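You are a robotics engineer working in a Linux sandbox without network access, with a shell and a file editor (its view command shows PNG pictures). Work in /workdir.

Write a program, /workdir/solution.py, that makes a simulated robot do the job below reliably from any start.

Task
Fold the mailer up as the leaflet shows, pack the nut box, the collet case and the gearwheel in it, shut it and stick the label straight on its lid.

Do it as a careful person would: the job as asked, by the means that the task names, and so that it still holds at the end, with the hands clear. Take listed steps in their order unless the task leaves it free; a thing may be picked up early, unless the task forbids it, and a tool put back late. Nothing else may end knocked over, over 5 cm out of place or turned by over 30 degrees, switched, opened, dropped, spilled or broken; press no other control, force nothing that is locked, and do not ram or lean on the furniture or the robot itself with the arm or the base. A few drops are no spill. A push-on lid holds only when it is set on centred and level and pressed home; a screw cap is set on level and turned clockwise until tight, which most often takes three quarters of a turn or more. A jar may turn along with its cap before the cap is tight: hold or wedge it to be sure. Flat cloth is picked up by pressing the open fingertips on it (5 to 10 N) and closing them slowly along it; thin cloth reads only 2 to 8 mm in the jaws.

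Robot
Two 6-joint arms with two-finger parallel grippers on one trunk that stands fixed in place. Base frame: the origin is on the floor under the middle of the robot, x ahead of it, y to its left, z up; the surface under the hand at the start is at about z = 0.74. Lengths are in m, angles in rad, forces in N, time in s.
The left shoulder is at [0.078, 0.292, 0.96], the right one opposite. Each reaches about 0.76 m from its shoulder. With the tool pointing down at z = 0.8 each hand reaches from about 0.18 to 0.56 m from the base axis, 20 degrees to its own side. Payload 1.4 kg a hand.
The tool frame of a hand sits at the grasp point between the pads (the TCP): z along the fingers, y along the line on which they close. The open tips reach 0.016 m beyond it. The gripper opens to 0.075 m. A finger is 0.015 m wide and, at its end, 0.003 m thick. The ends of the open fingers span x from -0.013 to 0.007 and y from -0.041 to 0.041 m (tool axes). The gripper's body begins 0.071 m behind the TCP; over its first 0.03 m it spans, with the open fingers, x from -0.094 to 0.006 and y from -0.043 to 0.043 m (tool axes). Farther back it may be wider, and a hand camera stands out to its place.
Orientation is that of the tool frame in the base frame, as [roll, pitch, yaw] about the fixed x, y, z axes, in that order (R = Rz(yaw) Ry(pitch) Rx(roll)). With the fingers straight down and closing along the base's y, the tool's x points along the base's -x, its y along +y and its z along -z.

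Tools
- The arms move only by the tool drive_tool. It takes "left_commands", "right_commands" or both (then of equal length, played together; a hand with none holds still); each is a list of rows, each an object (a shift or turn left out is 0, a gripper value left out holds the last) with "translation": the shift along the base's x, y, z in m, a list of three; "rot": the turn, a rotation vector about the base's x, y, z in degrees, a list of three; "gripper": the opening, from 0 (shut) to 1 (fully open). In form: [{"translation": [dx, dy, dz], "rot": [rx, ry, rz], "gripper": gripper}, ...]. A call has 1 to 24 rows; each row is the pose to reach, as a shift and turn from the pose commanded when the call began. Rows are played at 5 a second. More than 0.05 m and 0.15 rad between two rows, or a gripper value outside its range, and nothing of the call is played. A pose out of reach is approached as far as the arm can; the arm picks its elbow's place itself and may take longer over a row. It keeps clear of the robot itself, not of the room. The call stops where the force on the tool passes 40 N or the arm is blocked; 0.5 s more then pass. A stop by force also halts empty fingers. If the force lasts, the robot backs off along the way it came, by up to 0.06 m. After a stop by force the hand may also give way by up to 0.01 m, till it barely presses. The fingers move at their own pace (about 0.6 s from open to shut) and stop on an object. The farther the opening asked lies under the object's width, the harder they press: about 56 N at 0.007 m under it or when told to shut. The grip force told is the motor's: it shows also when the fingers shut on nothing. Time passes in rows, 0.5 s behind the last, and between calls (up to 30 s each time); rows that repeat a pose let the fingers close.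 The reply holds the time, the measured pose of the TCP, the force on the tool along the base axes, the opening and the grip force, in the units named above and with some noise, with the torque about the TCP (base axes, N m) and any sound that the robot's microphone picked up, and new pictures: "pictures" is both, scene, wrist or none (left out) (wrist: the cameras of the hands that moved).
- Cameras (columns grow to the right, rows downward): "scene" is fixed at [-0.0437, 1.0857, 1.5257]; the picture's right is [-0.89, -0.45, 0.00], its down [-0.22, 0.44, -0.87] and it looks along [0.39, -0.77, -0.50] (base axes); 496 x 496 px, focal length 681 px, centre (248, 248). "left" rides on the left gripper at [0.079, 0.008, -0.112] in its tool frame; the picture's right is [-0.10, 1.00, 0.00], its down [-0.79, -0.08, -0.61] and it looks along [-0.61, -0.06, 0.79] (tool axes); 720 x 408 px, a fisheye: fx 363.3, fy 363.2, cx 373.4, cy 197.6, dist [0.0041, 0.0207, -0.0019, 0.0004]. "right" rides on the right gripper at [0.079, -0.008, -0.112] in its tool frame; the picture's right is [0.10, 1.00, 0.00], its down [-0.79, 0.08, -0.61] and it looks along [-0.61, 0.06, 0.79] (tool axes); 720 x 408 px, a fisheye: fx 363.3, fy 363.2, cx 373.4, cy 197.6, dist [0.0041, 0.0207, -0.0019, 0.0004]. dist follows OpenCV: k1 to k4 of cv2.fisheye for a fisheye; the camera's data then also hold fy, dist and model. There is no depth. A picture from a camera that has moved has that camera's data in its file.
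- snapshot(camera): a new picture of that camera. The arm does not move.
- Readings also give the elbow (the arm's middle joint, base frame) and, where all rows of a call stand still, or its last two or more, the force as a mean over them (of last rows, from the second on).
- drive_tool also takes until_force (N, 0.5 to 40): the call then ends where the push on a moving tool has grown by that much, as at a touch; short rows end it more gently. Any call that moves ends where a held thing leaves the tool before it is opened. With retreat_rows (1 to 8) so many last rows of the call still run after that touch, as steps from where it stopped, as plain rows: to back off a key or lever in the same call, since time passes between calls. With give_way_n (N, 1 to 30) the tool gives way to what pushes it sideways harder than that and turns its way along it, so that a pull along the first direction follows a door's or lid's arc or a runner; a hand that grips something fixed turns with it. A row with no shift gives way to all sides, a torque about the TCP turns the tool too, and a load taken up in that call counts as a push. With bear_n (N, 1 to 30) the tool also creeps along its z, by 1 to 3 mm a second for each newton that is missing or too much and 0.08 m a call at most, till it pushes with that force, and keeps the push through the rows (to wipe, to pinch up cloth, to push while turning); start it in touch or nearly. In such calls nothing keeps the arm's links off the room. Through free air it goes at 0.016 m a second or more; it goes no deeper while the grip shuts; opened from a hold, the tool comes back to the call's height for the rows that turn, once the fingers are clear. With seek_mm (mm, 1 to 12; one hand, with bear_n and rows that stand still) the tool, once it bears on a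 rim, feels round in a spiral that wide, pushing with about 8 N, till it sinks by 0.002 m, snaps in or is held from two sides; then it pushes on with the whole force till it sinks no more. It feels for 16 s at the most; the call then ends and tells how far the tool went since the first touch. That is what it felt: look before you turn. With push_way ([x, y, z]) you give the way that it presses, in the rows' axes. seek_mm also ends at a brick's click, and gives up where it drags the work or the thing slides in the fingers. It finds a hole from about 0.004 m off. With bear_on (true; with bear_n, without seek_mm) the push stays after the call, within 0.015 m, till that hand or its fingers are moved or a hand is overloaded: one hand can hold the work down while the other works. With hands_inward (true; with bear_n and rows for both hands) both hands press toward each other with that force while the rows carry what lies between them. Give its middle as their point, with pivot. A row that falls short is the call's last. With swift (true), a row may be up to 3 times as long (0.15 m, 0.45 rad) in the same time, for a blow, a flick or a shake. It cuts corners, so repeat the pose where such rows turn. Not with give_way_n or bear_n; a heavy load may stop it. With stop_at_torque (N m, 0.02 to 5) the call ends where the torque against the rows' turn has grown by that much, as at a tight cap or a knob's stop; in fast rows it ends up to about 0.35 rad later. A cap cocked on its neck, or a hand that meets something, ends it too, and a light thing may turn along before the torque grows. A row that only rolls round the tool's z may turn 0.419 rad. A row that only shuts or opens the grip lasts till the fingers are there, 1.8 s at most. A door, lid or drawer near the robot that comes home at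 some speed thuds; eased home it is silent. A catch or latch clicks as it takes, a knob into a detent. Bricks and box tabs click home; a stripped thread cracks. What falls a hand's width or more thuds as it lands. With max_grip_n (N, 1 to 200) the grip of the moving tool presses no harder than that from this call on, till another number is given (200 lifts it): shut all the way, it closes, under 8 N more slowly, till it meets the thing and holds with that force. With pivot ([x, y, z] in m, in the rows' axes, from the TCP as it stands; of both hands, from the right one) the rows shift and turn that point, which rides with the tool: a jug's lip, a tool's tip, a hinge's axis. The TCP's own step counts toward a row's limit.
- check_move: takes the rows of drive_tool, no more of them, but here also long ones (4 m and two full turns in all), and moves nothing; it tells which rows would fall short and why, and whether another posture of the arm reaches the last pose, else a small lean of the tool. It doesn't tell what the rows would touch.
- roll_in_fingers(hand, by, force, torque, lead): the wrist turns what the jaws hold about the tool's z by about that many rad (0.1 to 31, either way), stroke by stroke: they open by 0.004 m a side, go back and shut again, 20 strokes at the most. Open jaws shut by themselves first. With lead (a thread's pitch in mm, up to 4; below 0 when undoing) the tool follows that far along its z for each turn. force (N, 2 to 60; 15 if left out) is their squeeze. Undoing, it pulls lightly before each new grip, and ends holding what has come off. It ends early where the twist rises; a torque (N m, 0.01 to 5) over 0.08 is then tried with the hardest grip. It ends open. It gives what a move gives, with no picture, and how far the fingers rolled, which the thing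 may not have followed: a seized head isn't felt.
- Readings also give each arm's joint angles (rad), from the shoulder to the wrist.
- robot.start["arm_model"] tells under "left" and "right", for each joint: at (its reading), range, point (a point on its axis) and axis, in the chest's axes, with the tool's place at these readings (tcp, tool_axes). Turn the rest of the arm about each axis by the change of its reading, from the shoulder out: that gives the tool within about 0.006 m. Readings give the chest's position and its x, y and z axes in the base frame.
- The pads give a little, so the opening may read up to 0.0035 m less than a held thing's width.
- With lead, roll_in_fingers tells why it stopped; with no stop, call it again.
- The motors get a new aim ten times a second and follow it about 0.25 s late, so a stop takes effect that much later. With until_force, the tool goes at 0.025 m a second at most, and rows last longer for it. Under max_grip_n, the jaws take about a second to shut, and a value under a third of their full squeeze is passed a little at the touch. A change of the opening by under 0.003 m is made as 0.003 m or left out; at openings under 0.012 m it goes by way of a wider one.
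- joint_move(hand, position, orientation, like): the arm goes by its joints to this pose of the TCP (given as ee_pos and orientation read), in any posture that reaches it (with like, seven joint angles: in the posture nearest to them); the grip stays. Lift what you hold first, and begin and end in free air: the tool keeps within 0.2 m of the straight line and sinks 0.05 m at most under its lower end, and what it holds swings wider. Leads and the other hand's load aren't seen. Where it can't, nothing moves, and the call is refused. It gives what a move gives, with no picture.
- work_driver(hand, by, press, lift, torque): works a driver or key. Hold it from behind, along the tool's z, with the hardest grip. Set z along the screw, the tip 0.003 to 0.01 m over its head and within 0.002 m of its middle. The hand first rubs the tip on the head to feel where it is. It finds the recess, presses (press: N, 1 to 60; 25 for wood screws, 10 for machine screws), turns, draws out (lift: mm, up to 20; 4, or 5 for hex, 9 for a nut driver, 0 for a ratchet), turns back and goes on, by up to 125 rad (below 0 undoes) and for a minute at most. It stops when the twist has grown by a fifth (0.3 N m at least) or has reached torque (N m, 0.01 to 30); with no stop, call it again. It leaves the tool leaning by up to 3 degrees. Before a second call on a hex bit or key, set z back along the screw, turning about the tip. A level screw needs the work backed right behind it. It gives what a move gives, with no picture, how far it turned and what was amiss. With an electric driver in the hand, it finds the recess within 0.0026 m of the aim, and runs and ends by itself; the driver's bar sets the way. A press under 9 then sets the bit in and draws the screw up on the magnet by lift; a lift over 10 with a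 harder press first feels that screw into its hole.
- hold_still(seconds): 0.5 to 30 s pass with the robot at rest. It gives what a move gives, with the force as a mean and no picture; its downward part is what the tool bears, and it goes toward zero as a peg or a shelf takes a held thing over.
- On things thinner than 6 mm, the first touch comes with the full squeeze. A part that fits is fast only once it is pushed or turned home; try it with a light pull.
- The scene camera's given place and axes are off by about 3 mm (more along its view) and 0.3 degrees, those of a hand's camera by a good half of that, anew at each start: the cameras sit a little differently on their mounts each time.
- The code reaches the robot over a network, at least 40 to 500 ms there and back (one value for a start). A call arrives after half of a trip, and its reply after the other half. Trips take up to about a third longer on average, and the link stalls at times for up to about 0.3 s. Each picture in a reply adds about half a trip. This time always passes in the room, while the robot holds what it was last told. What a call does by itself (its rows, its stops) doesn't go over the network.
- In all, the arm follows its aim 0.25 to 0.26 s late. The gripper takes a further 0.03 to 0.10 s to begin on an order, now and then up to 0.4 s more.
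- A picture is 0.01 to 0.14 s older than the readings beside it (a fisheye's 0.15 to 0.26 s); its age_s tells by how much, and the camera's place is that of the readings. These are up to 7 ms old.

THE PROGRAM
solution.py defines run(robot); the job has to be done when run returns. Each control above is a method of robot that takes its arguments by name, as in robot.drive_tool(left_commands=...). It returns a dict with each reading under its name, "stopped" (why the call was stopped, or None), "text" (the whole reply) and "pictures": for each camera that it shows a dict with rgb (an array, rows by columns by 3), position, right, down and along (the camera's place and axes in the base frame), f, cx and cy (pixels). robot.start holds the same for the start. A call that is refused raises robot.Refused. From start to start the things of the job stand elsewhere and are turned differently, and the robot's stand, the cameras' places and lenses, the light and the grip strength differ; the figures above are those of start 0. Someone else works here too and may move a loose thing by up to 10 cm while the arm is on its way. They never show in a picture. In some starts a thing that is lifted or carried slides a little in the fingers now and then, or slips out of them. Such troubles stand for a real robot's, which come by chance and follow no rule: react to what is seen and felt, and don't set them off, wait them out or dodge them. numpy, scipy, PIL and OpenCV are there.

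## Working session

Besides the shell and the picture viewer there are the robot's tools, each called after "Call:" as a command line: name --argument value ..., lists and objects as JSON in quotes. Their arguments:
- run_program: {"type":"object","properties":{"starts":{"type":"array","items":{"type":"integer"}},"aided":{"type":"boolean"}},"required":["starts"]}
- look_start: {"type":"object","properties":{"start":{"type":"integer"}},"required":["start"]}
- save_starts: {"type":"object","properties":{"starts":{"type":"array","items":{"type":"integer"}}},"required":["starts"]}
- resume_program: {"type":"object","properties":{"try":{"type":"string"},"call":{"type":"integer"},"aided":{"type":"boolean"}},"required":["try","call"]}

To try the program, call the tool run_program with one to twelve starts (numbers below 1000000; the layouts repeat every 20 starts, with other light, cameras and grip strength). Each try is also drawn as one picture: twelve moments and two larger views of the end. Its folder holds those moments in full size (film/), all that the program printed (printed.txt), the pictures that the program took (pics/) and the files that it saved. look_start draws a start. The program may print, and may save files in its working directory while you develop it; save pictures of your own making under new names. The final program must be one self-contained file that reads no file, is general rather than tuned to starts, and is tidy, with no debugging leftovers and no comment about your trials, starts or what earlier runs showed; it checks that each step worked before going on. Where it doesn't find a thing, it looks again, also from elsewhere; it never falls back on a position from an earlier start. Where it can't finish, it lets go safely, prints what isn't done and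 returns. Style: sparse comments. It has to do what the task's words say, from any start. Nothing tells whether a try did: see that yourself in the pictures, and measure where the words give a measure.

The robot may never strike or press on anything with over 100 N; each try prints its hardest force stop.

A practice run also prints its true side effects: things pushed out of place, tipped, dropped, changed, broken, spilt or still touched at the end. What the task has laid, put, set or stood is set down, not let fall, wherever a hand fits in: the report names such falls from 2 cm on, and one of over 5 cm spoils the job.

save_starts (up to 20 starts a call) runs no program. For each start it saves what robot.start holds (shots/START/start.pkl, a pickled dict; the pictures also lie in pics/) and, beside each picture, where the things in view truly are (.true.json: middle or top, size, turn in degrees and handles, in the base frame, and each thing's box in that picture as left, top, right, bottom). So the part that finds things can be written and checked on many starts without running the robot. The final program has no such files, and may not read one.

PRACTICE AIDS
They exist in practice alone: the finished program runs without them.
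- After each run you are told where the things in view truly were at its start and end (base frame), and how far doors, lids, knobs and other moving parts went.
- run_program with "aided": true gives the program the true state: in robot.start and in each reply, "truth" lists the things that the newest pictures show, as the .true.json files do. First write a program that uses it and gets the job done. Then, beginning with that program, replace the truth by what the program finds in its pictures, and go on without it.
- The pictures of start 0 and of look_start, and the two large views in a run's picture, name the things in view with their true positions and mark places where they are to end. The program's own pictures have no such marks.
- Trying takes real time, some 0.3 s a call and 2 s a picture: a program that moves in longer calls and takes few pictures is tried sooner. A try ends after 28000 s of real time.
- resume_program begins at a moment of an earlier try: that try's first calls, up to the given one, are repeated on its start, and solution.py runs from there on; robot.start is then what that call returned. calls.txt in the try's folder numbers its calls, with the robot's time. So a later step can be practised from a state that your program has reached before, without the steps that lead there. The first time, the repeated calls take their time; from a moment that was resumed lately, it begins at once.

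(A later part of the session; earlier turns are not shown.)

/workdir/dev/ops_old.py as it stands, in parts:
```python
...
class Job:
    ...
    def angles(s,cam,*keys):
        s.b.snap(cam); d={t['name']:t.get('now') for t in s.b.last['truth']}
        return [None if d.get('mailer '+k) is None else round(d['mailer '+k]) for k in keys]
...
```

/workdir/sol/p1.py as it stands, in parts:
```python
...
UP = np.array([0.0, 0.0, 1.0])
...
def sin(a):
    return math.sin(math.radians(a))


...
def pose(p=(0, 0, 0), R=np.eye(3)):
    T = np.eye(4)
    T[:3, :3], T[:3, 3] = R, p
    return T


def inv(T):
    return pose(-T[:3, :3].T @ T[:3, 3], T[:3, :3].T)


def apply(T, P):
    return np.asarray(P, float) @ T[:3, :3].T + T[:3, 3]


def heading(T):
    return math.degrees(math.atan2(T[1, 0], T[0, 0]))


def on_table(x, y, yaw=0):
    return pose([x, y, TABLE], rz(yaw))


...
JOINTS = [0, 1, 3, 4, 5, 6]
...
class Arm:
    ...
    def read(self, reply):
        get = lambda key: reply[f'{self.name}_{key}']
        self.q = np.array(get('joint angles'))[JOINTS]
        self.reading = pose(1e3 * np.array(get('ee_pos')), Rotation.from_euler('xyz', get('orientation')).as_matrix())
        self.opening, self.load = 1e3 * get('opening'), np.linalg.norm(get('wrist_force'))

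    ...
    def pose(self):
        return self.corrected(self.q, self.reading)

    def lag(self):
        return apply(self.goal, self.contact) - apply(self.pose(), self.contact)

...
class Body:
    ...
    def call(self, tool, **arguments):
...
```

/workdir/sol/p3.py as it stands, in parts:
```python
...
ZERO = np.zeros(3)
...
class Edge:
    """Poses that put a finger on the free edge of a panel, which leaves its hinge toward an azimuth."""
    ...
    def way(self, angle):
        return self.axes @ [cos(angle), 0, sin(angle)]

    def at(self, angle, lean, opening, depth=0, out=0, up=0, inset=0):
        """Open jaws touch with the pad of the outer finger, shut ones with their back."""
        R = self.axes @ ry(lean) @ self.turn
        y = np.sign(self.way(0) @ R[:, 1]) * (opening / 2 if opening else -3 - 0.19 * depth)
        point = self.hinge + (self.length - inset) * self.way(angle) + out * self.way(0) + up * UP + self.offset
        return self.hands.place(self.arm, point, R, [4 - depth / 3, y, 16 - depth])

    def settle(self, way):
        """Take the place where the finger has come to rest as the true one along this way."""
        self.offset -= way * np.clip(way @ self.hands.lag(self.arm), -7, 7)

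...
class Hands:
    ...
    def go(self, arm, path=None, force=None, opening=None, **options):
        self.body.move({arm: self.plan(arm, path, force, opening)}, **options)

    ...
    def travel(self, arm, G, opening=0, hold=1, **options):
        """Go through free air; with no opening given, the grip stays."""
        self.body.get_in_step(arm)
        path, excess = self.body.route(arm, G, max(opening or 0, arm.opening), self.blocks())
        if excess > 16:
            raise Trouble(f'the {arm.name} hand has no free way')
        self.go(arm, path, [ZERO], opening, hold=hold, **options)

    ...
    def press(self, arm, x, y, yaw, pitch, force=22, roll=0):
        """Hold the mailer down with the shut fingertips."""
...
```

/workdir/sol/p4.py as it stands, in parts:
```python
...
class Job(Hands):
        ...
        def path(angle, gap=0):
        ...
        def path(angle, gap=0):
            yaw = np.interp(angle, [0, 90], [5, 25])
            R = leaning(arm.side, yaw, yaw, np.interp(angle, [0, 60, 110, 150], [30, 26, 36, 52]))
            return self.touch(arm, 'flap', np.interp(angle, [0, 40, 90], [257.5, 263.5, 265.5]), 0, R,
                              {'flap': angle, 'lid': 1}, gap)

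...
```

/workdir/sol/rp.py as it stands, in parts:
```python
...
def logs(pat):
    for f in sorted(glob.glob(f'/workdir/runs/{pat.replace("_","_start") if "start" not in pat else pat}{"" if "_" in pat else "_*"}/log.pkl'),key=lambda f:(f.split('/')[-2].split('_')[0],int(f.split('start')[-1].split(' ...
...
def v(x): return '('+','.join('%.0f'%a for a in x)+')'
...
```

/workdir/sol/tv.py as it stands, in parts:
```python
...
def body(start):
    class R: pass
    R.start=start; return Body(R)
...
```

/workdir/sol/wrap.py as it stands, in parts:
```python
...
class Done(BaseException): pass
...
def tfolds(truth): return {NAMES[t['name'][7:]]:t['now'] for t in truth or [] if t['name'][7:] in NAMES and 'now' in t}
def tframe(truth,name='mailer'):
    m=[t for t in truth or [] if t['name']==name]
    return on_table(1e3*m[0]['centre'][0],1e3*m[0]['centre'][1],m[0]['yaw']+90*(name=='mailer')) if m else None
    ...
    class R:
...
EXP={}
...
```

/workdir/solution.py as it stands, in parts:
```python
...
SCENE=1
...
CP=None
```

View /workdir/v/a.png

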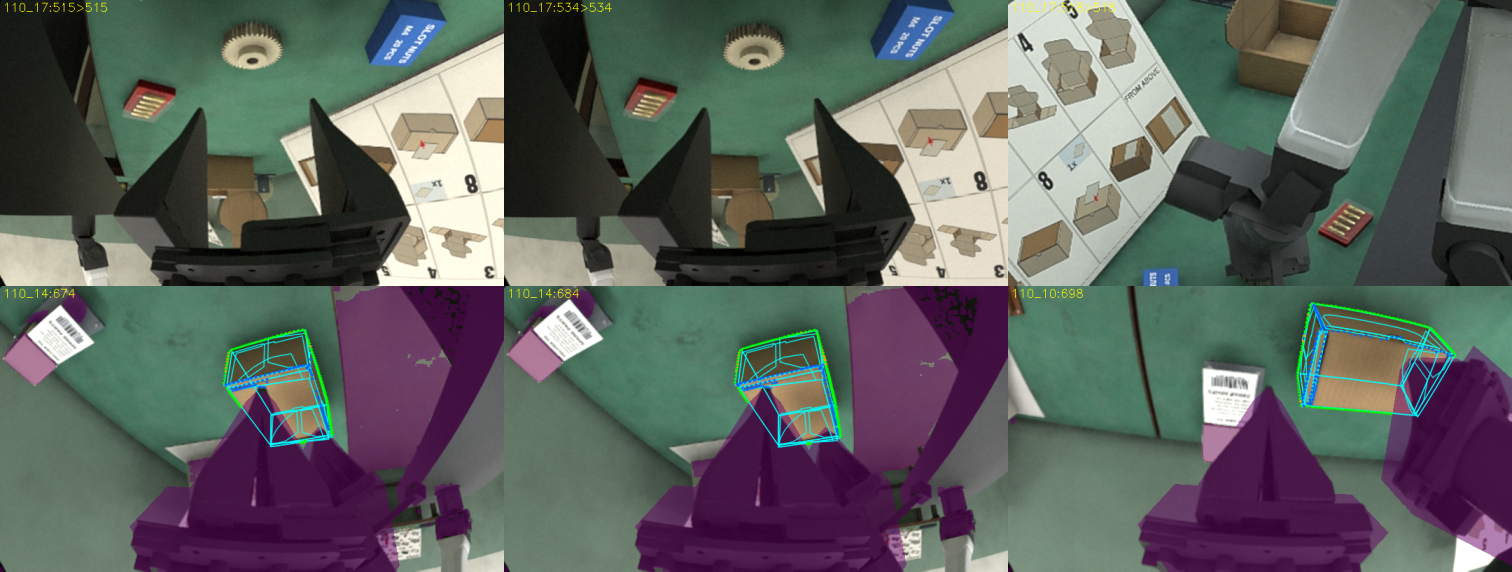

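```bash
cd /workdir/sol; python3 rp.py 110_10 c 698 759 | grep -v "^7[0-9][0-9] [0-9]* .*travel" | cut -c1-140 | head -50; python3 rp.py 110_10 f 690 760; python3 rv.py 110_10:703 110_10:706 110_10:713 110_10:715 110_10:717 110_10:730 110_10:731 110_10:733 110_10:757
```

```text
== 110_start10 finished t1917
698 1774 look:1015.snap:986 snap M(13,7,1,0) Lt85 Lw98 Rw96 Li95 
699 1780 stand_by:983.travel:976  l(-68,273,234) lag(-26,47,32) z202.4 f(0,0,0) o0  
702 1787 look_at:1029.snap:986 snap M(13,6,1,0) Rw96 Lt85 Lw98 
705 1800 stick_label:1876.peel_label:1891  r(21,-188,66) lag(1,0,0) z65.5 f(0,0,0) o30 M(13,6,1,0) Rw96 Lt85 Lw98 
706 1803 stick_label:1876.peel_label:1892  r(21,-188,66) lag(-0,0,-7) z72.8 f(0,0,0) o1 M(13,6,1,0) Rw96 Lt85 Lw98 
707 1807 stick_label:1876.peel_label:1894  r(-29,-185,116) lag(-0,0,1) z114.9 f(0,0,0) o0 M(13,6,1,0) Rw96 Lt85 Lw98 
709 1812 look:1015.snap:986 snap Rw96 Lt85 Lw98 Li95 
712 1821 stick_label:1878.lay_label:1902  r(-25,-17,123) lag(-0,2,-1) z124.0 f(0,0,0) o0 Rw96 Lt85 Lw98 Li95 
713 1821 lay_label:1903.snap:986 snap Rw96 Lt85 Lw98 Li95 
714 1826 stick_label:1878.lay_label:1904  r(-29,-19,72) lag(1,0,-4) z76.5 f(0,0,0) o0 Rw96 Lw98 Lt85 Li95 
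715 1826 lay_label:1905.snap:986 snap Rw96 Lw98 Lt85 Li95 
717 1832 lay_label:1907.press_lid:1855  l(25,10,100) lag(0,-0,-3) z103.1 f(0,0,0) o0 Rw96 Lt85 Lw98 Li95 
718 1835 lay_label:1907.press_lid:1856  l(25,10,72) lag(6,-7,1) z71.9 f(0,0,-3) o0 Lt85 Rw96 Lw98 Li95 
719 1836 lay_label:1907.press_lid:1859  l(25,10,72) lag(6,-7,2) z70.4 f(0,0,-7) o0 Lt85 Rw96 Lw98 Li95 
720 1837 press_lid:1860.wait:314 hold  
721 1839 lay_label:1907.press_lid:1862  l(25,10,108) lag(0,0,2) z105.3 f(0,0,0) o0 Rw96 Lt85 Lw98 Li95 
722 1840 lay_label:1908.press_lid:1855  l(-5,12,100) lag(-1,-1,3) z97.5 f(0,0,0) o0 Rw96 Lt85 Lw98 Li95 
723 1842 lay_label:1908.press_lid:1856  l(-5,12,72) lag(5,-7,2) z70.8 f(0,0,-3) o0 Lt85 Rw96 Lw98 Li95 
724 1844 lay_label:1908.press_lid:1859  l(-5,12,72) lag(4,-8,3) z69.5 f(0,0,-7) o0 Lt85 Rw96 Lw98 Li95 
725 1845 press_lid:1860.wait:314 hold  
726 1847 stick_label:1878.lay_label:1909  r(-29,-19,72) lag(-1,-2,-9) z81.4 f(0,0,0) o12 Lt85 Lw98 Rw96 Li95 
727 1852 stick_label:1878.lay_label:1911  r(-34,-59,78) lag(0,-2,-2) z80.1 f(0,0,0) o12 Rw96 Lt85 Lw98 Li95 
728 1853 stick_label:1878.lay_label:1912  r(-39,-99,128) lag(1,-2,2) z125.6 f(0,0,0) o13 Lt85 Lw98 Li95 Rw96 
729 1855 stick_label:1878.lay_label:1913  l(-5,12,108) lag(0,0,1) z106.0 f(0,0,0) o0 Lt85 Lw98 Li95 Rw96 
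734 1870 smooth_label:1919.press_lid:1855  l(-32,-20,100) lag(-1,0,-2) z102.8 f(0,0,0) o0  
735 1873 smooth_label:1919.press_lid:1856  l(-32,-20,72) lag(5,-8,4) z68.7 f(0,0,-3) o0  
736 1874 smooth_label:1919.press_lid:1859  l(-32,-20,72) lag(6,-8,5) z67.4 f(0,0,-7) o0  
737 1876 press_lid:1860.wait:314 hold  
738 1877 smooth_label:1919.press_lid:1862  l(-32,-20,108) lag(1,-1,3) z105.0 f(0,0,0) o0  
739 1878 smooth_label:1919.press_lid:1855  l(-34,14,100) lag(2,0,2) z98.2 f(0,0,0) o0  
740 1880 smooth_label:1919.press_lid:1856  l(-34,14,72) lag(6,-8,5) z68.0 f(0,0,-3) o0  
741 1882 smooth_label:1919.press_lid:1859  l(-34,14,72) lag(7,-8,6) z66.9 f(0,0,-7) o0  
742 1883 press_lid:1860.wait:314 hold  
743 1884 smooth_label:1919.press_lid:1862  l(-34,14,108) lag(0,-1,2) z105.3 f(0,0,0) o0  
744 1885 smooth_label:1919.press_lid:1855  l(0,-15,100) lag(-0,-1,-0) z100.7 f(0,0,0) o0  
745 1888 smooth_label:1919.press_lid:1856  l(0,-15,72) lag(6,-7,3) z69.9 f(0,0,-3) o0  
746 1889 smooth_label:1919.press_lid:1859  l(0,-15,72) lag(6,-8,3) z69.3 f(0,0,-7) o0  
747 1890 press_lid:1860.wait:314 hold  
748 1891 smooth_label:1919.press_lid:1862  l(0,-15,108) lag(-0,-1,3) z104.8 f(0,0,0) o0  
749 1892 smooth_label:1919.press_lid:1855  l(30,-18,100) lag(-1,0,-1) z101.7 f(0,0,0) o0  
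750 1895 smooth_label:1919.press_lid:1856  l(30,-18,72) lag(5,-6,1) z71.4 f(0,0,-3) o0  
751 1896 smooth_label:1919.press_lid:1859  l(30,-18,72) lag(6,-6,2) z70.6 f(0,0,-7) o0  
752 1898 press_lid:1860.wait:314 hold  
753 1899 smooth_label:1919.press_lid:1862  l(30,-18,108) lag(0,-1,2) z105.0 f(0,0,0) o0  
755 1904 look:1015.snap:986 snap Lt85 Lw98 Li95 Rw96 
757 1909 look_at:1029.snap:986 snap Lt85 Rw96 Li95 
== 110_start10 finished t1917
n702 lab (-16,-7,89); n757 lab (-14,-5,88)
```

View /workdir/v/a.png

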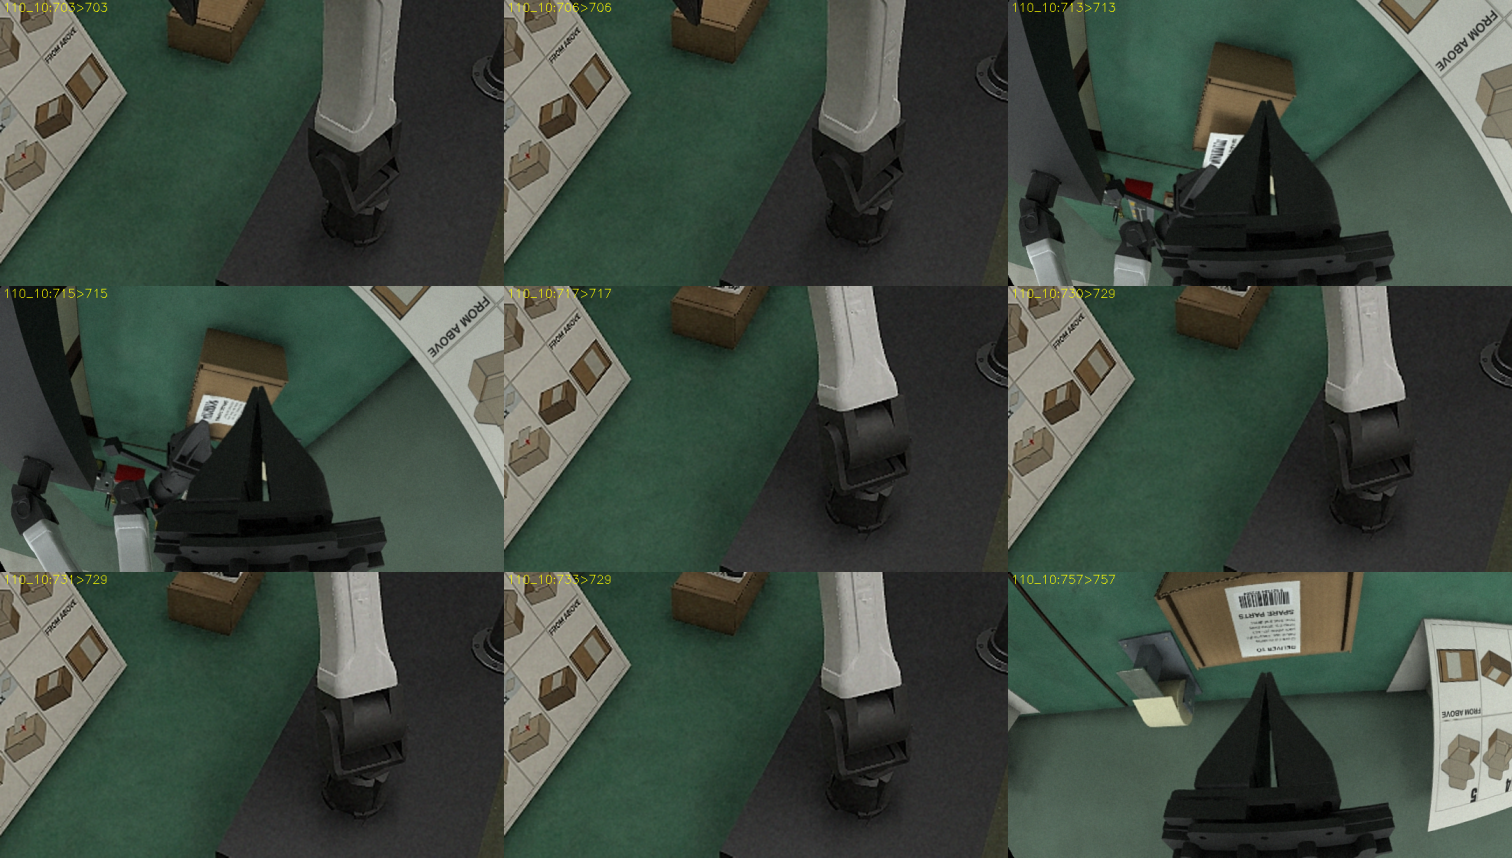

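```bash
cd /workdir/sol; cat > t43.py <<'EOF'
import sys; from rp import *
for name,L in logs(sys.argv[1]):
    M=None; o=[]
    for c in L['calls']:
        for t in c['truth'] or []:
            if t['name']=='mailer': M=on_table(1e3*t['centre'][0],1e3*t['centre'][1],t['yaw']+90)
        for t in c['truth'] or []:
            if t['name']=='label' and any('_label' in w for w in c['where']):
                a=c['arms']['r']; p=apply(inv(M),1e3*np.array(t['centre'])); s=f"{v(p)} y{t['yaw']+90-heading(M):.1f} t{t.get('tilt',0):.0f}"
                if not o or o[-1][1]!=s: o.append((c['n'],s))
    if o: print(name,' | '.join(f'{n} {s}' for n,s in o))
EOF
python3 t43.py 110; python3 - <<'EOF'
import sys; sys.path.insert(0,'/workdir/sol')
from rp import *
for name,L in logs('110_10'):
    c=[c for c in L['calls'] if c['n']==712][0]; print([t for t in c['truth'] if t['name']=='label'])
EOF
python3 rp.py 110_8 c 46 124 | grep -v "travel\|wait" | cut -c1-170 | head -70
```

```text
110_start10 702 (51,-171,66) y-4.0 t0 | 706 (51,-171,70) y-4.0 t0 | 707 (-2,-168,97) y-1.0 t27 | 710 (20,-86,104) y0.0 t26 | 711 (20,-63,119) y0.0 t25 | 712 (4,-0,105) y-1.0 t25 | 714 (1,3,71) y-3.0 t1 | 718 (1,2,71) y-3.0 t2 | 719 (1,3,70) y-3.0 t2 | 721 (1,2,70) y-3.0 t2 | 726 (0,3,71) y-2.0 t3 | 727 (0,2,67) y-2.0 t3 | 755 (0,2,66) y-2.0 t3
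[{'name': 'label', 'centre': [0.401, -0.063, 0.845], 'size': [0.06, 0.085, 0.0], 'yaw': -87.0, 'tilt': 25, 'foot_top_z': [0.827, 0.863]}]
== 110_start8 NOT DONE raising the front wall t1324
46 121 look_at:1029.snap:986 snap M(-8,-15,-3,0)  
49 131 raise_front:1503.press:1068  l(20,24,16) lag(2,-2,-1) z17.8 f(0,0,0) o0  
50 133 raise_front:1503.press:1072  l(20,24,9) lag(4,-5,3) z6.7 f(0,0,-4) o0  
51 135 raise_front:1503.press:1073  l(20,24,9) lag(8,-7,7) z2.6 f(0,0,-18) o0  
54 146 raise_front:1505.pry:1119  r(-122,-34,6) lag(-1,-1,-0) z6.0 f(0,0,0) o36  
55 149 raise_front:1505.pry:1120  r(-122,-34,0) lag(3,-0,-0) z0.5 f(0,0,-4) o36  
56 151 raise_front:1505.pry:1123  r(-118,-34,0) lag(-4,-6,-0) z0.6 f(6,1,-3) o36  
57 153 raise_front:1505.pry:1123  r(-113,-34,0) lag(-3,-6,-1) z1.8 f(10,2,-2) o37  
58 156 raise_front:1505.pry:1126  r(-86,-34,50) lag(-55,-23,-14) z64.2 f(7,2,-4) o36  
61 161 raise_front:1505.pry:1128  r(-84,-34,52) lag(-2,0,-0) z52.0 f(0,0,0) o36  
62 164 raise_front:1505.pry:1129  r(-123,-34,64) lag(1,1,1) z63.5 f(0,0,0) o36  
65 173 look:1015.snap:986 snap M(2,-11,0,0)  
68 184 raise_front:1505.pry:1119  r(-122,-34,6) lag(-0,-1,-1) z7.1 f(0,0,0) o36  
69 186 raise_front:1505.pry:1120  r(-122,-34,0) lag(4,0,-0) z0.1 f(0,0,-4) o36  
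70 188 raise_front:1505.pry:1123  r(-118,-34,0) lag(-8,-9,-1) z1.0 f(6,1,-3) o36  
71 190 raise_front:1505.pry:1123  r(-110,-34,0) lag(-5,-8,-0) z0.2 f(10,2,-2) o37  
72 194 raise_front:1505.pry:1126  r(-82,-34,50) lag(-56,-22,-14) z64.0 f(7,2,-4) o36  
75 199 raise_front:1505.pry:1128  r(-80,-34,51) lag(-1,-1,-0) z51.6 f(0,0,0) o36  
76 201 raise_front:1505.pry:1129  r(-118,-34,64) lag(3,0,2) z62.1 f(0,0,0) o36  
79 211 look:1015.snap:986 snap M(6,-11,1,0)  
80 213 bring_to:1427.release:1041  l(-0,21,9) lag(-1,-2,-4) z12.9 f(0,0,0) o0  
81 214 bring_to:1427.release:1044  l(11,50,76) lag(-1,-1,2) z74.1 f(0,0,0) o0  
89 245 bring_to:1429.slide:1465  l(-85,136,6) lag(0,-1,-1) z7.1 f(0,0,0) o56 r(-85,-136,6) lag(0,1,-1) z6.6 f(0,0,0) o56  
90 247 bring_to:1429.slide:1466  l(-85,136,0) lag(-1,-3,0) z-0.1 f(0,0,-4) o56 r(-85,-136,0) lag(3,1,-0) z0.1 f(0,0,-4) o56  
91 249 bring_to:1429.slide:1468  l(-85,128,-0) lag(-3,6,-1) z0.9 f(-0,-4,-3) o57 r(-85,-128,0) lag(3,4,-0) z0.3 f(0,4,-3) o57  
92 254 bring_to:1429.slide:1470  l(-56,180,-0) lag(2,12,-1) z1.0 f(-1,-4,-2) o57 r(-135,-63,0) lag(-9,12,-0) z0.4 f(1,4,-2) o57  
93 255 bring_to:1429.slide:1471  l(-56,180,-0) lag(-1,5,-1) z0.6 f(0,0,0) o56 r(-135,-63,0) lag(-1,7,-0) z0.5 f(0,0,0) o56  
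94 258 bring_to:1429.slide:1472  l(-53,192,40) lag(2,-1,3) z37.0 f(0,0,0) o56 r(-139,-75,40) lag(2,2,1) z39.2 f(0,0,0) o56  
98 270 look:1015.snap:986 snap M(-4,-21,-2,0)  
101 281 raise_front:1503.press:1068  l(20,24,16) lag(-2,-1,-2) z18.3 f(0,0,0) o0  
102 283 raise_front:1503.press:1072  l(20,24,9) lag(1,-4,2) z7.1 f(0,0,-4) o0  
103 285 raise_front:1503.press:1073  l(20,24,9) lag(5,-5,8) z1.3 f(0,0,-21) o0  
106 294 raise_front:1505.pry:1119  r(-122,-34,6) lag(0,0,0) z6.0 f(0,0,0) o36  
107 297 raise_front:1505.pry:1120  r(-122,-34,0) lag(3,1,-1) z0.6 f(0,0,-4) o36  
108 298 raise_front:1505.pry:1123  r(-118,-34,1) lag(-5,-6,-0) z1.0 f(6,1,-3) o36  
109 300 raise_front:1505.pry:1123  r(-112,-34,1) lag(1,-7,0) z0.6 f(10,2,-2) o37  
110 304 raise_front:1505.pry:1126  r(-89,-34,50) lag(-47,-26,-9) z59.6 f(7,2,-4) o36  
113 309 raise_front:1505.pry:1128  r(-88,-34,52) lag(-1,2,-0) z52.3 f(0,0,0) o36  
114 311 raise_front:1505.pry:1129  r(-126,-34,64) lag(1,1,1) z62.7 f(0,0,0) o36  
117 320 look:1015.snap:986 snap M(-5,-15,-2,0)  
120 330 raise_front:1505.pry:1119  r(-122,-34,6) lag(2,1,-2) z7.8 f(0,0,0) o36  
121 332 raise_front:1505.pry:1120  r(-122,-34,0) lag(3,1,-1) z0.7 f(0,0,-4) o36  
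122 334 raise_front:1505.pry:1123  r(-118,-34,1) lag(-4,-6,0) z0.6 f(6,1,-3) o36  
123 336 raise_front:1505.pry:1123  r(-112,-34,1) lag(1,-8,0) z0.4 f(10,2,-2) o37  
124 336  snap M(-7,-15,-2,0)  
```

```bash
cd /workdir/sol; cat > t44.py <<'EOF'
import sys; from rp import *
for run in sys.argv[2:]:
  for name,L in logs(run):
    C=L['calls']
    for i,c in enumerate(C):
        if len(c['where'])==2 and c['where'][0].startswith(sys.argv[1]) and c['where'][1].startswith('pry') and abs(c['arms']['r']['force'][2]+4)<.01 and i+5<len(C):
            P=lambda c,h='r':apply(inv(c['frame']),apply(c['arms'][h]['pose'],c['arms'][h]['contact']))
            tf=[[t['now'] for t in d['truth'] if t['name']=='mailer front wall'] for d in C[i+3:i+6] if d['truth']]
            ms=[d for d in C[max(0,i-40):i] if d['truth'] and any(t['name']=='mailer' for t in d['truth'])][-1]; me=[d for d in C[i+3:] if d['truth'] and any(t['name']=='mailer' for t in d['truth'])][0]
            M=lambda d:[np.array([1e3*t['centre'][0],1e3*t['centre'][1],t['yaw']+90]) for t in d['truth'] if t['name']=='mailer'][0]
            f=c['frame']; g=M(ms)-[f[0,3],f[1,3],heading(f)]
            print(name[:3]+name[9:],c['n'],'at',v(M(ms)),'gauge',v(g),' '.join('(%.0f,%.0f,%.1f)'%tuple(P(d)) for d in C[i:i+4]),'L',v(P(C[i+2],'l')-P(c,'l')),'%.0f'%C[i]['arms']['l']['force'][2],'moved',v(M(me)-M(ms)),tf[:1])
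EOF
python3 t44.py raise_front 110 109
```

```text
1100 57 at (434,-67,1) gauge (-1,-2,-0) (-124,-34,1.3) (-114,-31,2.7) (-112,-31,2.9) (-42,-10,60.4) L (0,-0,-0) -22 moved (1,0,0) [[0.1]]
1100 71 at (435,-67,1) gauge (-0,-2,0) (-125,-35,1.0) (-114,-30,2.0) (-112,-31,2.4) (-99,-31,41.8) L (0,0,-0) -22 moved (1,1,0) [[37.4]]
1101 72 at (371,-115,-1) gauge (6,5,0) (-124,-34,0.9) (-114,-32,2.4) (-111,-31,1.8) (-45,-6,59.7) L (0,-0,-0) -22 moved (0,0,0) [[10.9]]
1102 75 at (362,-163,3) gauge (10,4,1) (-124,-33,1.5) (-116,-33,3.0) (-113,-34,3.6) (-38,-6,64.3) L (0,0,-0) -19 moved (3,0,1) [[0.0]]
1102 89 at (365,-163,4) gauge (10,3,1) (-124,-34,1.6) (-116,-34,2.9) (-113,-35,3.6) (-40,-6,63.5) L (-0,0,-0) -19 moved (0,0,0) [[8.9]]
1103 41 at (411,-57,2) gauge (0,-13,-1) (-124,-34,-0.1) (-113,-30,0.8) (-111,-29,0.6) (-41,-8,60.0) L (0,0,-0) -22 moved (3,1,1) [[0.1]]
1103 55 at (414,-56,3) gauge (1,-12,-1) (-126,-35,0.1) (-112,-29,0.6) (-110,-28,0.4) (-39,-9,59.5) L (0,0,-0) -22 moved (4,2,1) [[0.0]]
1103 69 at (418,-55,4) gauge (1,-12,-1) (-125,-34,-0.3) (-112,-29,0.1) (-109,-28,0.3) (-44,-12,53.7) L (0,0,-0) -22 moved (1,1,0) [[10.9]]
1105 71 at (343,45,0) gauge (-4,1,-0) (-123,-35,0.4) (-113,-32,1.0) (-111,-31,1.0) (-49,-14,52.8) L (0,-0,0) -22 moved (0,0,0) [[9.1]]
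1107 58 at (360,-35,3) gauge (5,1,0) (-125,-34,0.8) (-115,-33,1.7) (-112,-33,2.1) (-50,-9,56.8) L (0,-0,-0) -22 moved (0,0,0) [[7.5]]
1107 72 at (360,-35,3) gauge (4,-0,0) (-125,-33,0.7) (-114,-31,1.7) (-112,-32,2.0) (-73,-24,49.3) L (0,-0,-0) -22 moved (0,0,0) [[68.3]]
1108 55 at (376,-141,9) gauge (-8,-15,-3) (-126,-34,0.5) (-115,-28,0.6) (-109,-28,1.8) (-31,-11,64.2) L (3,1,-0) -18 moved (10,4,3) [[0.6]]
1108 69 at (386,-137,12) gauge (-6,-14,-2) (-127,-34,0.1) (-111,-25,1.0) (-105,-26,0.2) (-26,-12,64.0) L (3,2,-0) -18 moved (12,3,3) [[0.2]]
1108 107 at (378,-112,-2) gauge (-8,-15,-3) (-125,-35,0.6) (-114,-28,1.0) (-113,-27,0.6) (-43,-8,59.6) L (1,0,-0) -21 moved (3,0,1) [[0.1]]
1108 121 at (381,-112,-1) gauge (-7,-15,-2) (-126,-35,0.7) (-114,-28,0.6) (-113,-26,0.4) (-113,-26,0.4) L (0,0,-0) -21 moved (0,0,0) [[-0.0]]
1108 150 at (377,-99,-2) gauge (-7,-15,-3) (-124,-34,0.9) (-115,-29,0.8) (-110,-28,1.3) (-40,-9,59.8) L (2,1,0) -20 moved (13,3,4) [[0.3]]
1108 233 at (383,-112,-1) gauge (-7,-16,-3) (-126,-35,1.2) (-115,-30,1.1) (-113,-29,0.9) (-41,-8,60.8) L (0,0,-0) -19 moved (6,1,2) [[0.0]]
1108 316 at (383,-111,-2) gauge (-7,-15,-3) (-124,-34,1.3) (-115,-29,1.2) (-114,-28,1.1) (-114,-28,1.1) L (0,0,-0) -19 moved (0,0,0) [[-0.0]]
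1108 387 at (376,-106,-2) gauge (-8,-15,-3) (-125,-35,1.6) (-115,-30,1.5) (-115,-29,1.2) (-115,-29,1.2) L (0,0,-0) -18 moved (0,0,0) [[-0.0]]
1108 412 at (372,-91,-3) gauge (-9,-15,-3) (-124,-34,1.5) (-117,-30,1.8) (-111,-29,1.7) (-111,-29,1.7) L (3,2,-0) -18 moved (6,2,1) [[0.3]]
1108 453 at (375,-98,-2) gauge (-8,-14,-3) (-124,-35,1.4) (-115,-30,1.5) (-111,-29,1.3) (-111,-29,1.3) L (2,1,0) -16 moved (5,1,1) [[0.0]]
11010 75 at (359,-2,3) gauge (9,6,1) (-123,-34,1.7) (-113,-33,2.9) (-110,-34,3.7) (-96,-34,44.7) L (0,-0,-0) -22 moved (0,0,0) [[40.3]]
11013 56 at (382,-153,2) gauge (-4,6,0) (-125,-33,0.2) (-116,-30,0.9) (-114,-29,1.0) (-39,-5,63.6) L (0,-0,-0) -20 moved (1,0,1) [[11.6]]
11014 56 at (431,-70,-2) gauge (5,4,1) (-125,-34,0.9) (-114,-33,2.6) (-112,-34,3.2) (-45,-7,55.9) L (0,-0,0) -22 moved (0,0,0) [[5.3]]
11014 70 at (431,-70,-2) gauge (3,4,1) (-125,-34,1.2) (-115,-33,2.2) (-112,-34,2.7) (-86,-30,46.8) L (0,0,-0) -22 moved (0,0,0) [[56.2]]
11017 57 at (347,-100,2) gauge (-2,5,1) (-124,-35,1.3) (-114,-32,2.4) (-112,-33,2.6) (-44,-5,59.5) L (0,-0,-0) -22 moved (0,0,0) [[3.3]]
11017 71 at (347,-100,2) gauge (-2,5,1) (-123,-34,1.3) (-114,-31,2.6) (-112,-32,2.6) (-90,-31,47.7) L (0,-0,-0) -22 moved (1,0,0) [[50.0]]
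11019 40 at (408,-125,-3) gauge (2,6,1) (-126,-35,0.2) (-114,-31,0.8) (-111,-32,1.4) (-43,-6,60.3) L (0,-0,-0) -21 moved (4,0,1) [[5.4]]
11019 54 at (412,-125,-2) gauge (3,6,2) (-126,-34,-0.1) (-112,-29,0.9) (-109,-29,1.3) (-80,-26,47.4) L (0,0,-0) -21 moved (0,0,0) [[65.2]]
1090 42 at (434,-64,0) gauge (1,-2,-0) (-123,-34,1.8) (-113,-32,3.1) (-111,-32,2.9) (-51,-12,54.6) L (0,-0,-0) -22 moved (0,0,0) [[12.1]]
1091 86 at (373,-113,0) gauge (6,5,-0) (-124,-35,0.9) (-114,-31,1.7) (-112,-32,2.1) (-45,-7,59.4) L (0,0,-0) -22 moved (0,0,1) [[9.3]]
1092 78 at (362,-163,3) gauge (10,3,0) (-125,-34,1.5) (-115,-34,2.8) (-113,-35,3.2) (-38,-8,63.7) L (0,-0,-0) -20 moved (1,0,0) [[0.1]]
1092 92 at (363,-163,3) gauge (9,3,0) (-124,-33,1.0) (-116,-34,2.7) (-114,-36,3.4) (-39,-7,62.5) L (-0,0,-0) -20 moved (3,0,2) [[0.0]]
1092 106 at (366,-163,5) gauge (10,2,1) (-124,-34,1.5) (-116,-34,2.6) (-113,-35,3.3) (-38,-6,65.3) L (0,-0,-0) -20 moved (1,0,0) [[11.1]]
1095 56 at (343,45,0) gauge (-3,1,-1) (-123,-36,-0.1) (-113,-32,0.8) (-111,-32,0.7) (-51,-16,51.6) L (0,0,-0) -22 moved (0,0,0) [[8.2]]
1095 70 at (343,45,0) gauge (-3,-0,-0) (-124,-35,0.1) (-112,-32,0.6) (-109,-31,0.6) (-70,-25,46.1) L (0,-0,-0) -22 moved (0,0,0) [[69.8]]
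1096 169 at (443,-53,1) gauge (3,7,1) (-125,-35,-0.4) (-114,-33,0.6) (-112,-33,1.2) (-46,-11,57.4) L (0,0,-0) -22 moved (0,0,0) [[8.7]]
1097 72 at (360,-35,3) gauge (6,2,0) (-124,-34,0.5) (-114,-32,1.4) (-112,-33,2.0) (-48,-8,56.5) L (0,-0,-0) -22 moved (0,0,0) [[9.7]]
10910 88 at (366,-31,1) gauge (10,5,1) (-125,-33,1.5) (-114,-32,2.7) (-111,-34,3.2) (-95,-33,47.5) L (0,-0,-0) -22 moved (0,0,0) [[43.6]]
10912 89 at (369,37,-2) gauge (-0,-2,-0) (-124,-34,0.8) (-112,-32,1.4) (-110,-32,1.3) (-48,-15,52.9) L (0,0,-0) -22 moved (0,0,0) [[10.1]]
10913 69 at (381,-154,2) gauge (-4,5,1) (-125,-34,0.1) (-116,-31,0.8) (-114,-31,1.1) (-41,-6,61.6) L (0,-0,-0) -22 moved (0,0,0) [[8.9]]
10916 55 at (447,-63,-6) gauge (5,-5,-1) (-125,-34,0.5) (-113,-32,1.4) (-111,-32,1.9) (-47,-11,53.7) L (0,0,-0) -22 moved (1,0,0) [[10.5]]
10918 87 at (360,-115,0) gauge (-13,2,-0) (-125,-34,0.2) (-114,-28,1.2) (-113,-28,0.5) (-42,-6,60.0) L (0,0,-0) -22 moved (1,0,1) [[0.1]]
10918 101 at (361,-115,1) gauge (-12,1,1) (-125,-33,0.3) (-113,-28,0.8) (-112,-27,0.4) (-41,-6,60.3) L (1,0,-0) -22 moved (4,1,1) [[0.0]]
10918 115 at (365,-115,2) gauge (-11,1,1) (-125,-33,0.3) (-113,-26,1.0) (-111,-25,0.4) (-39,-4,61.5) L (0,0,-0) -22 moved (3,1,1) [[5.2]]
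10918 129 at (368,-114,3) gauge (-10,2,1) (-125,-34,-0.2) (-112,-27,0.7) (-110,-26,0.2) (-75,-23,48.5) L (0,-0,-0) -22 moved (0,0,0) [[65.3]]
```

```bash
cd /workdir/sol; python3 - <<'EOF'
import sys; sys.path.insert(0,'/workdir/sol')
from rp import *
for name,L in logs('110'):
    for a in L['acts']:
        if a['trouble'] and ('reach' in a['trouble'] or 'stopped' in a['trouble']) and name[9:] in('8','10','2'):
            n=int(a['trouble'].split(' n')[-1]); c=[c for c in L['calls'] if c['n']==n][0]
            print(name,n,a['trouble'][:150],np.round(c['arms']['r']['q'],2).tolist(),np.round(c['arms']['l']['q'],2).tolist(),v(c['arms']['r']['felt']),v(c['arms']['r']['pose'][:3,3]))
print(np.array(L['start']['arm_model']['right']['range'])[JOINTS].tolist())
EOF
python3 rp.py 110_2 c 506 513 | cut -c1-200;python3 rp.py 110_10 c 484 487 | cut -c1-200
```

```text
110_start2 511 stopped in row 1 (right hand): the force on the tool passed its limit at 40 N (the readings are from after the stop); the commanded pose is now the me [-0.1, 0.33, 2.66, -0.65, 1.55, -0.0] [0.98, 0.99, 0.54, 1.43, 1.68, 0.91] (-1,-1,-2) (385,-333,767)
110_start8 123 right hand out of reach, approached as far as the arm can: row 5 (row 5: the arm would meet the other arm; short by 0.005 m and 0.017 rad) @raise_fron [0.77, 0.45, 2.28, 0.34, 1.66, -0.82] [0.7, 0.96, 1.42, 0.35, 0.89, -0.72] (-7,0,1) (290,-122,759)
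110_start8 318 right hand out of reach, approached as far as the arm can: row 5 (row 5: the arm would meet the other arm; short by 0.005 m and 0.017 rad) @raise_fron [0.76, 0.46, 2.26, 0.35, 1.66, -0.81] [0.7, 0.97, 1.39, 0.39, 0.88, -0.74] (-11,-0,4) (291,-122,760)
110_start8 389 right hand out of reach, approached as far as the arm can: row 4 (row 4: the arm would meet the other arm; short by 0.008 m and 0.035 rad) @raise_fron [0.79, 0.46, 2.27, 0.36, 1.66, -0.78] [0.69, 0.95, 1.44, 0.35, 0.87, -0.74] (-11,0,2) (285,-117,760)
110_start8 414 right hand out of reach, approached as far as the arm can: row 5 (row 5: the arm would meet the other arm; short by 0.009 m and 0.035 rad) @raise_fron [0.83, 0.48, 2.22, 0.38, 1.69, -0.74] [0.67, 0.91, 1.51, 0.34, 0.89, -0.78] (-8,-3,0) (285,-102,761)
110_start8 455 right hand out of reach, approached as far as the arm can: row 3 (row 3: the arm would meet the other arm; short by 0.006 m and 0.017 rad) @raise_fron [0.81, 0.47, 2.24, 0.37, 1.67, -0.78] [0.68, 0.92, 1.48, 0.35, 0.89, -0.75] (-7,-1,2) (288,-111,760)
110_start10 486 right hand out of reach, approached as far as the arm can: row 1 (row 1: the arm can't take that pose from this posture; short by 0.0 m and 0.052 rad) [0.49, 0.38, 2.53, -0.53, 1.9, 0.33] [0.79, 0.39, 1.55, 1.06, 1.7, 0.79] (0,0,-0) (388,-179,769)
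[[-2.58309, 3.01942], [-1.53589, 2.05949], [0.03491, 3.05433], [-1.53589, 1.53589], [0.03491, 3.10669], [-2.05949, 2.05949]]
== 110_start2 NOT DONE folding the flap t1923
506 1342 fold_side:1678.latch:1728  l(-51,82,140) lag(1,-1,7) z133.1 f(0,0,0) o30  
507 1342 travel:972.get_in_step:384 join  
508 1348 look:1014.travel:976  l(-50,130,172) lag(1,0,3) z168.5 f(0,0,0) o0  
509 1348 look:1015.snap:986 snap M(18,2,0,0)  
510 1349 pack:1736.release:1041  r(-32,-79,68) lag(-4,3,-3) z70.9 f(0,0,0) o8  
511 1350 pack:1736.release:1043  r(-32,-79,68) lag(-6,2,-4) z72.4 f(0,0,0) o32  stopped in row 1 (right hand): the force on the tool passed its limit at 40 N (the readings are from after the stop); th
512 1350  snap M(15,-0,3,0) Rw8 
513 1352 start_afresh:1242.back_off:1056  r(-26,-81,72) lag(0,0,0) z71.9 f(0,0,0) o44  
== 110_start10 finished t1917
484 1225 look:1015.snap:986 snap M(18,8,2,0) Lt86 Li94 
485 1227 pack:1736.release:1041  r(-36,-79,68) lag(-6,1,-5) z73.0 f(0,0,0) o8  
486 1228 pack:1736.release:1043  r(-36,-79,68) lag(-7,1,-6) z74.0 f(0,0,0) o32  
487 1228  snap M(13,3,3,0) Rw6 Lt86 Li94 
```

```bash
cd /workdir/sol; cat > xp.py <<'EOF'
def pry2(self, push, lift, angles, lean, y=-34):
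    arm=self.right; top=angles[-1]
    self.press(self.left, 20, 24, -82, 42, roll=-16)
    edge, down = Edge(self, arm, (-51.5, y), 180, 65, 1), -4 * UP
    G = lambda angle, out=0, up=0: edge.at(angle, lean, 36, 0, out, up)
    self.travel(arm, G(0, 9, 35), 36, hold=0, max_grip_n=40)
    self.go(arm, G(0, 6, 6), hold=1)
    self.go(arm, G(0, 6), down, hold=1, step=1)
    edge.settle(UP)
    for out, force in ((2, edge.force(0, 0.6*push) + 0.8 * down), (0, edge.force(0, push) + 0.6 * down)):
        self.go(arm, G(0, out), force, hold=4)
        edge.settle(edge.way(0))
    self.go(arm, [G(a) for a in angles], [edge.force(a, push * (1 - a / 200), lift + a / 35) for a in angles], hold=1)
    a=tfolds(self.body.call('snapshot',camera='scene')['truth']).get('front'); l=self.lag(arm)
    self.go(arm, G(top), ZERO, hold=1)
    self.go(arm, [G(top * (1 - k / 8), 2 + 3 * k) for k in range(5)] + [G(top / 2, 20, 35)])
    t=self.body.call('snapshot',camera='scene')['truth']
    print('RESULT peak',a,'lag',l.round(),'rest',tfolds(t).get('front'),tframe(t)[:2,3],heading(tframe(t)))
EOF
cat > xq <<'EOF'
#!/bin/bash
# xq CP 'args'
(cat xp.py; echo "for _k in('110_start8','110_start2','110_start3'): EXP[_k]=lambda j: pry2(j,$2)") > xx.py; ./mk SCENE=0 x=xx.py cp=$1
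EOF
chmod +x xq; ./xq 110_8:46 '7,1.7,[0,4,14,26,38,50],10'
```

```text
resume 110_start8 at call 46 raising the front wall
```

Call:
resume_program --try "110_start8" --call 46 --aided true

```text
start 8: the program ran to its end; ended at 160 s after 16 calls; force stops 0; side effects: spares box is still touched; picture: runs/111_start8/film.png
truly, at the start (base frame, m): mailer middle [0.376, -0.141, 0.741], turned -81.0 degrees; nut box middle [0.44, 0.167, 0.748], turned -107.0 degrees; mailer inside top [0.38, -0.14, 0.743], turned -81.0 degrees; collet case middle [0.338, 0.378, 0.748], turned -127.0 degrees; gearwheel middle [0.311, 0.197, 0.748], turned -37.0 degrees; label middle [0.51, -0.33, 0.806], turned -90.0 degrees; mailer left inner wall middle [0.346, 0.044, 0.741], turned to -0.0 degrees (shut 90.0, open 0.0); mailer left wall top middle [0.352, 0.009, 0.741], turned to -0.0 degrees (shut 90.0, open 0.0); mailer left outer wall middle [0.357, -0.026, 0.741], turned to -0.0 degrees (shut 90.0, open 0.0); red gear guard middle [0.29, -0.634, 0.765], turned -90.0 degrees; mailer left front ear middle [0.278, -0.053, 0.741], turned to -0.0 degrees (shut 90.0, open 0.0); mailer left back ear middle [0.441, -0.026, 0.741], turned to 0.0 degrees (shut 90.0, open 0.0); motor module middle [0.19, -0.631, 0.766], turned -90.0 degrees; leaflet middle [0.584, 0.255, 0.873], turned -90.0 degrees; mailer right inner wall middle [0.405, -0.325, 0.741], turned to -0.0 degrees (shut 90.0, open 0.0); mailer left lid wing middle [0.524, -0.02, 0.741], turned to 0.0 degrees (shut 90.0, open 0.0)
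truly, at the end (base frame, m): mailer middle [0.376, -0.141, 0.741], turned -81.0 degrees; nut box middle [0.443, 0.205, 0.748], turned -73.0 degrees; mailer inside top [0.38, -0.14, 0.743], turned -81.0 degrees; collet case middle [0.338, 0.378, 0.748], turned -127.0 degrees; gearwheel middle [0.295, 0.216, 0.748], turned -47.0 degrees; label middle [0.51, -0.33, 0.806], turned -90.0 degrees; mailer back wall middle [0.459, -0.127, 0.741], turned to 0.0 degrees (shut 90.0, open 0.0); mailer left outer wall middle [0.358, -0.026, 0.742], turned to 0.0 degrees (shut 90.0, open 0.0); mailer left back ear middle [0.441, -0.026, 0.742], turned to 0.0 degrees (shut 90.0, open 0.0); mailer front wall middle [0.293, -0.154, 0.742], turned to 1.3 degrees (shut 90.0, open 0.0); mailer right front ear middle [0.311, -0.255, 0.742], turned to 0.0 degrees (shut 90.0, open 0.0); mailer left wall top middle [0.352, 0.009, 0.742], turned to -0.0 degrees (shut 90.0, open 0.0); mailer left front ear middle [0.278, -0.053, 0.742], turned to 0.0 degrees (shut 90.0, open 0.0); mailer lid middle [0.54, -0.114, 0.741], turned to -0.0 degrees (shut 90.0, open 0.0); mailer left inner wall middle [0.346, 0.044, 0.742], turned to -0.0 degrees (shut 90.0, open 0.0); mailer right back ear middle [0.474, -0.229, 0.742], turned to 0.0 degrees (shut 90.0, open 0.0)
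truly, parts that move: mailer left inner wall turns from 90 (shut) to 0 (open) degrees: -0 at the start, -0 to -0 on the way, -0 at the end; mailer left wall top turns from 90 (shut) to 0 (open) degrees: -0 at the start, -0 to -0 on the way, -0 at the end; mailer left outer wall turns from 90 (shut) to 0 (open) degrees: -0 at the start, -0 to -0 on the way, 0 at the end; mailer left front ear turns from 90 (shut) to 0 (open) degrees: -0 at the start, -0 to -0 on the way, 0 at the end; mailer left back ear turns from 90 (shut) to 0 (open) degrees: 0 at the start, 0 to 0 on the way, 0 at the end; mailer right inner wall turns from 90 (shut) to 0 (open) degrees: -0 at the start, -0 to -0 on the way, -0 at the end; mailer left lid wing turns from 90 (shut) to 0 (open) degrees: 0 at the start, 0 to 0 on the way, 0 at the end; mailer right front ear turns from 90 (shut) to 0 (open) degrees: -0 at the start, -0 to -0 on the way, 0 at the end
from 110_start8 46
RESULT peak 1.3 lag [-43. -20. -11.] rest 1.3 [ 376. -141.] 9.0
```

```bash
cd /workdir/sol; python3 - <<'EOF'
s=open('xp.py').read()
s=s.replace("""    self.go(arm, [G(a) for a in angles], [edge.force(a, push * (1 - a / 200), lift + a / 35) for a in angles], hold=1)
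""","""    o=[]
    for a in angles:
        self.go(arm, [G(a)], [edge.force(a, push * (1 - a / 200), lift + a / 35)], hold=0)
        for k in range(2 if a in(3,10) else 1):
            f=tfolds(self.body.call('snapshot',camera='scene')['truth']).get('front'); P=apply(inv(self.frame),apply(arm.pose(),arm.contact)); R=(inv(self.frame)@arm.pose())[:3,:3]
            o.append('%d:(%.0f,%.0f,%.1f) lean%.0f e%.1f'%(a,*P,math.degrees(math.asin(R[0,2])),65*sin(f or 0)))
        if P[0]>-80 and f<20: break
    print(' | '.join(o))
""")
open('xp.py','w').write(s)
EOF
./xq 110_8:46 '7,1.2,[0,1,3,6,10,15,20,25,30,40],3'
```

```text
resume 110_start8 at call 46 raising the front wall
```

Call:
resume_program --try "110_start8" --call 46 --aided true

```text
start 8: the program ran to its end; ended at 171 s after 31 calls; force stops 0; side effects: spares box is still touched; picture: runs/112_start8/film.png
truly, at the start (base frame, m): mailer middle [0.376, -0.141, 0.741], turned -81.0 degrees; nut box middle [0.44, 0.167, 0.748], turned -107.0 degrees; mailer inside top [0.38, -0.14, 0.743], turned -81.0 degrees; collet case middle [0.338, 0.378, 0.748], turned -127.0 degrees; gearwheel middle [0.311, 0.197, 0.748], turned -37.0 degrees; label middle [0.51, -0.33, 0.806], turned -90.0 degrees; mailer left inner wall middle [0.346, 0.044, 0.741], turned to -0.0 degrees (shut 90.0, open 0.0); mailer left wall top middle [0.352, 0.009, 0.741], turned to -0.0 degrees (shut 90.0, open 0.0); mailer left outer wall middle [0.357, -0.026, 0.741], turned to -0.0 degrees (shut 90.0, open 0.0); red gear guard middle [0.29, -0.634, 0.765], turned -90.0 degrees; mailer left front ear middle [0.278, -0.053, 0.741], turned to -0.0 degrees (shut 90.0, open 0.0); mailer left back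 ear middle [0.441, -0.026, 0.741], turned to 0.0 degrees (shut 90.0, open 0.0); motor module middle [0.19, -0.631, 0.766], turned -90.0 degrees; leaflet middle [0.584, 0.255, 0.873], turned -90.0 degrees; mailer right inner wall middle [0.405, -0.325, 0.741], turned to -0.0 degrees (shut 90.0, open 0.0); mailer left lid wing middle [0.524, -0.02, 0.741], turned to 0.0 degrees (shut 90.0, open 0.0)
truly, at the end (base frame, m): mailer middle [0.376, -0.141, 0.741], turned -81.0 degrees; nut box middle [0.443, 0.205, 0.748], turned -73.0 degrees; mailer inside top [0.38, -0.14, 0.743], turned -81.0 degrees; collet case middle [0.338, 0.378, 0.748], turned -127.0 degrees; gearwheel middle [0.295, 0.216, 0.748], turned -47.0 degrees; label middle [0.51, -0.33, 0.806], turned -90.0 degrees; mailer back wall middle [0.459, -0.127, 0.741], turned to 0.0 degrees (shut 90.0, open 0.0); mailer left outer wall middle [0.357, -0.026, 0.742], turned to 0.0 degrees (shut 90.0, open 0.0); mailer front wall middle [0.294, -0.154, 0.742], turned to 0.1 degrees (shut 90.0, open 0.0); mailer left back ear middle [0.441, -0.026, 0.742], turned to 0.0 degrees (shut 90.0, open 0.0); mailer right front ear middle [0.311, -0.255, 0.742], turned to -0.0 degrees (shut 90.0, open 0.0); mailer left wall top middle [0.352, 0.009, 0.742], turned to -0.0 degrees (shut 90.0, open 0.0); mailer left front ear middle [0.278, -0.053, 0.742], turned to -0.0 degrees (shut 90.0, open 0.0); mailer lid middle [0.541, -0.114, 0.742], turned to 0.0 degrees (shut 90.0, open 0.0); mailer left inner wall middle [0.346, 0.044, 0.742], turned to -0.0 degrees (shut 90.0, open 0.0); mailer right back ear middle [0.474, -0.229, 0.742], turned to 0.0 degrees (shut 90.0, open 0.0)
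truly, parts that move: mailer left inner wall turns from 90 (shut) to 0 (open) degrees: -0 at the start, -0 to -0 on the way, -0 at the end; mailer left wall top turns from 90 (shut) to 0 (open) degrees: -0 at the start, -0 to -0 on the way, -0 at the end; mailer left outer wall turns from 90 (shut) to 0 (open) degrees: -0 at the start, -0 to -0 on the way, 0 at the end; mailer left front ear turns from 90 (shut) to 0 (open) degrees: -0 at the start, -0 to -0 on the way, -0 at the end; mailer left back ear turns from 90 (shut) to 0 (open) degrees: 0 at the start, 0 to 0 on the way, 0 at the end; mailer right inner wall turns from 90 (shut) to 0 (open) degrees: -0 at the start, -0 to -0 on the way, -0 at the end; mailer left lid wing turns from 90 (shut) to 0 (open) degrees: 0 at the start, 0 to 0 on the way, 0 at the end; mailer right front ear turns from 90 (shut) to 0 (open) degrees: -0 at the start, -0 to -0 on the way, -0 at the end
from 110_start8 46
0:(-114,-29,2.0) lean3 e0.8 | 1:(-114,-29,1.8) lean3 e0.8 | 3:(-114,-29,4.0) lean3 e3.2 | 3:(-114,-29,4.0) lean3 e3.2 | 6:(-114,-30,6.5) lean3 e5.6 | 10:(-113,-29,10.8) lean3 e9.5 | 10:(-113,-29,10.8) lean3 e9.5 | 15:(-112,-30,15.6) lean3 e14.5 | 20:(-55,-11,34.2) lean14 e0.1
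RESULT peak 0.1 lag [-55. -23. -11.] rest 0.1 [ 376. -141.] 9.0
```

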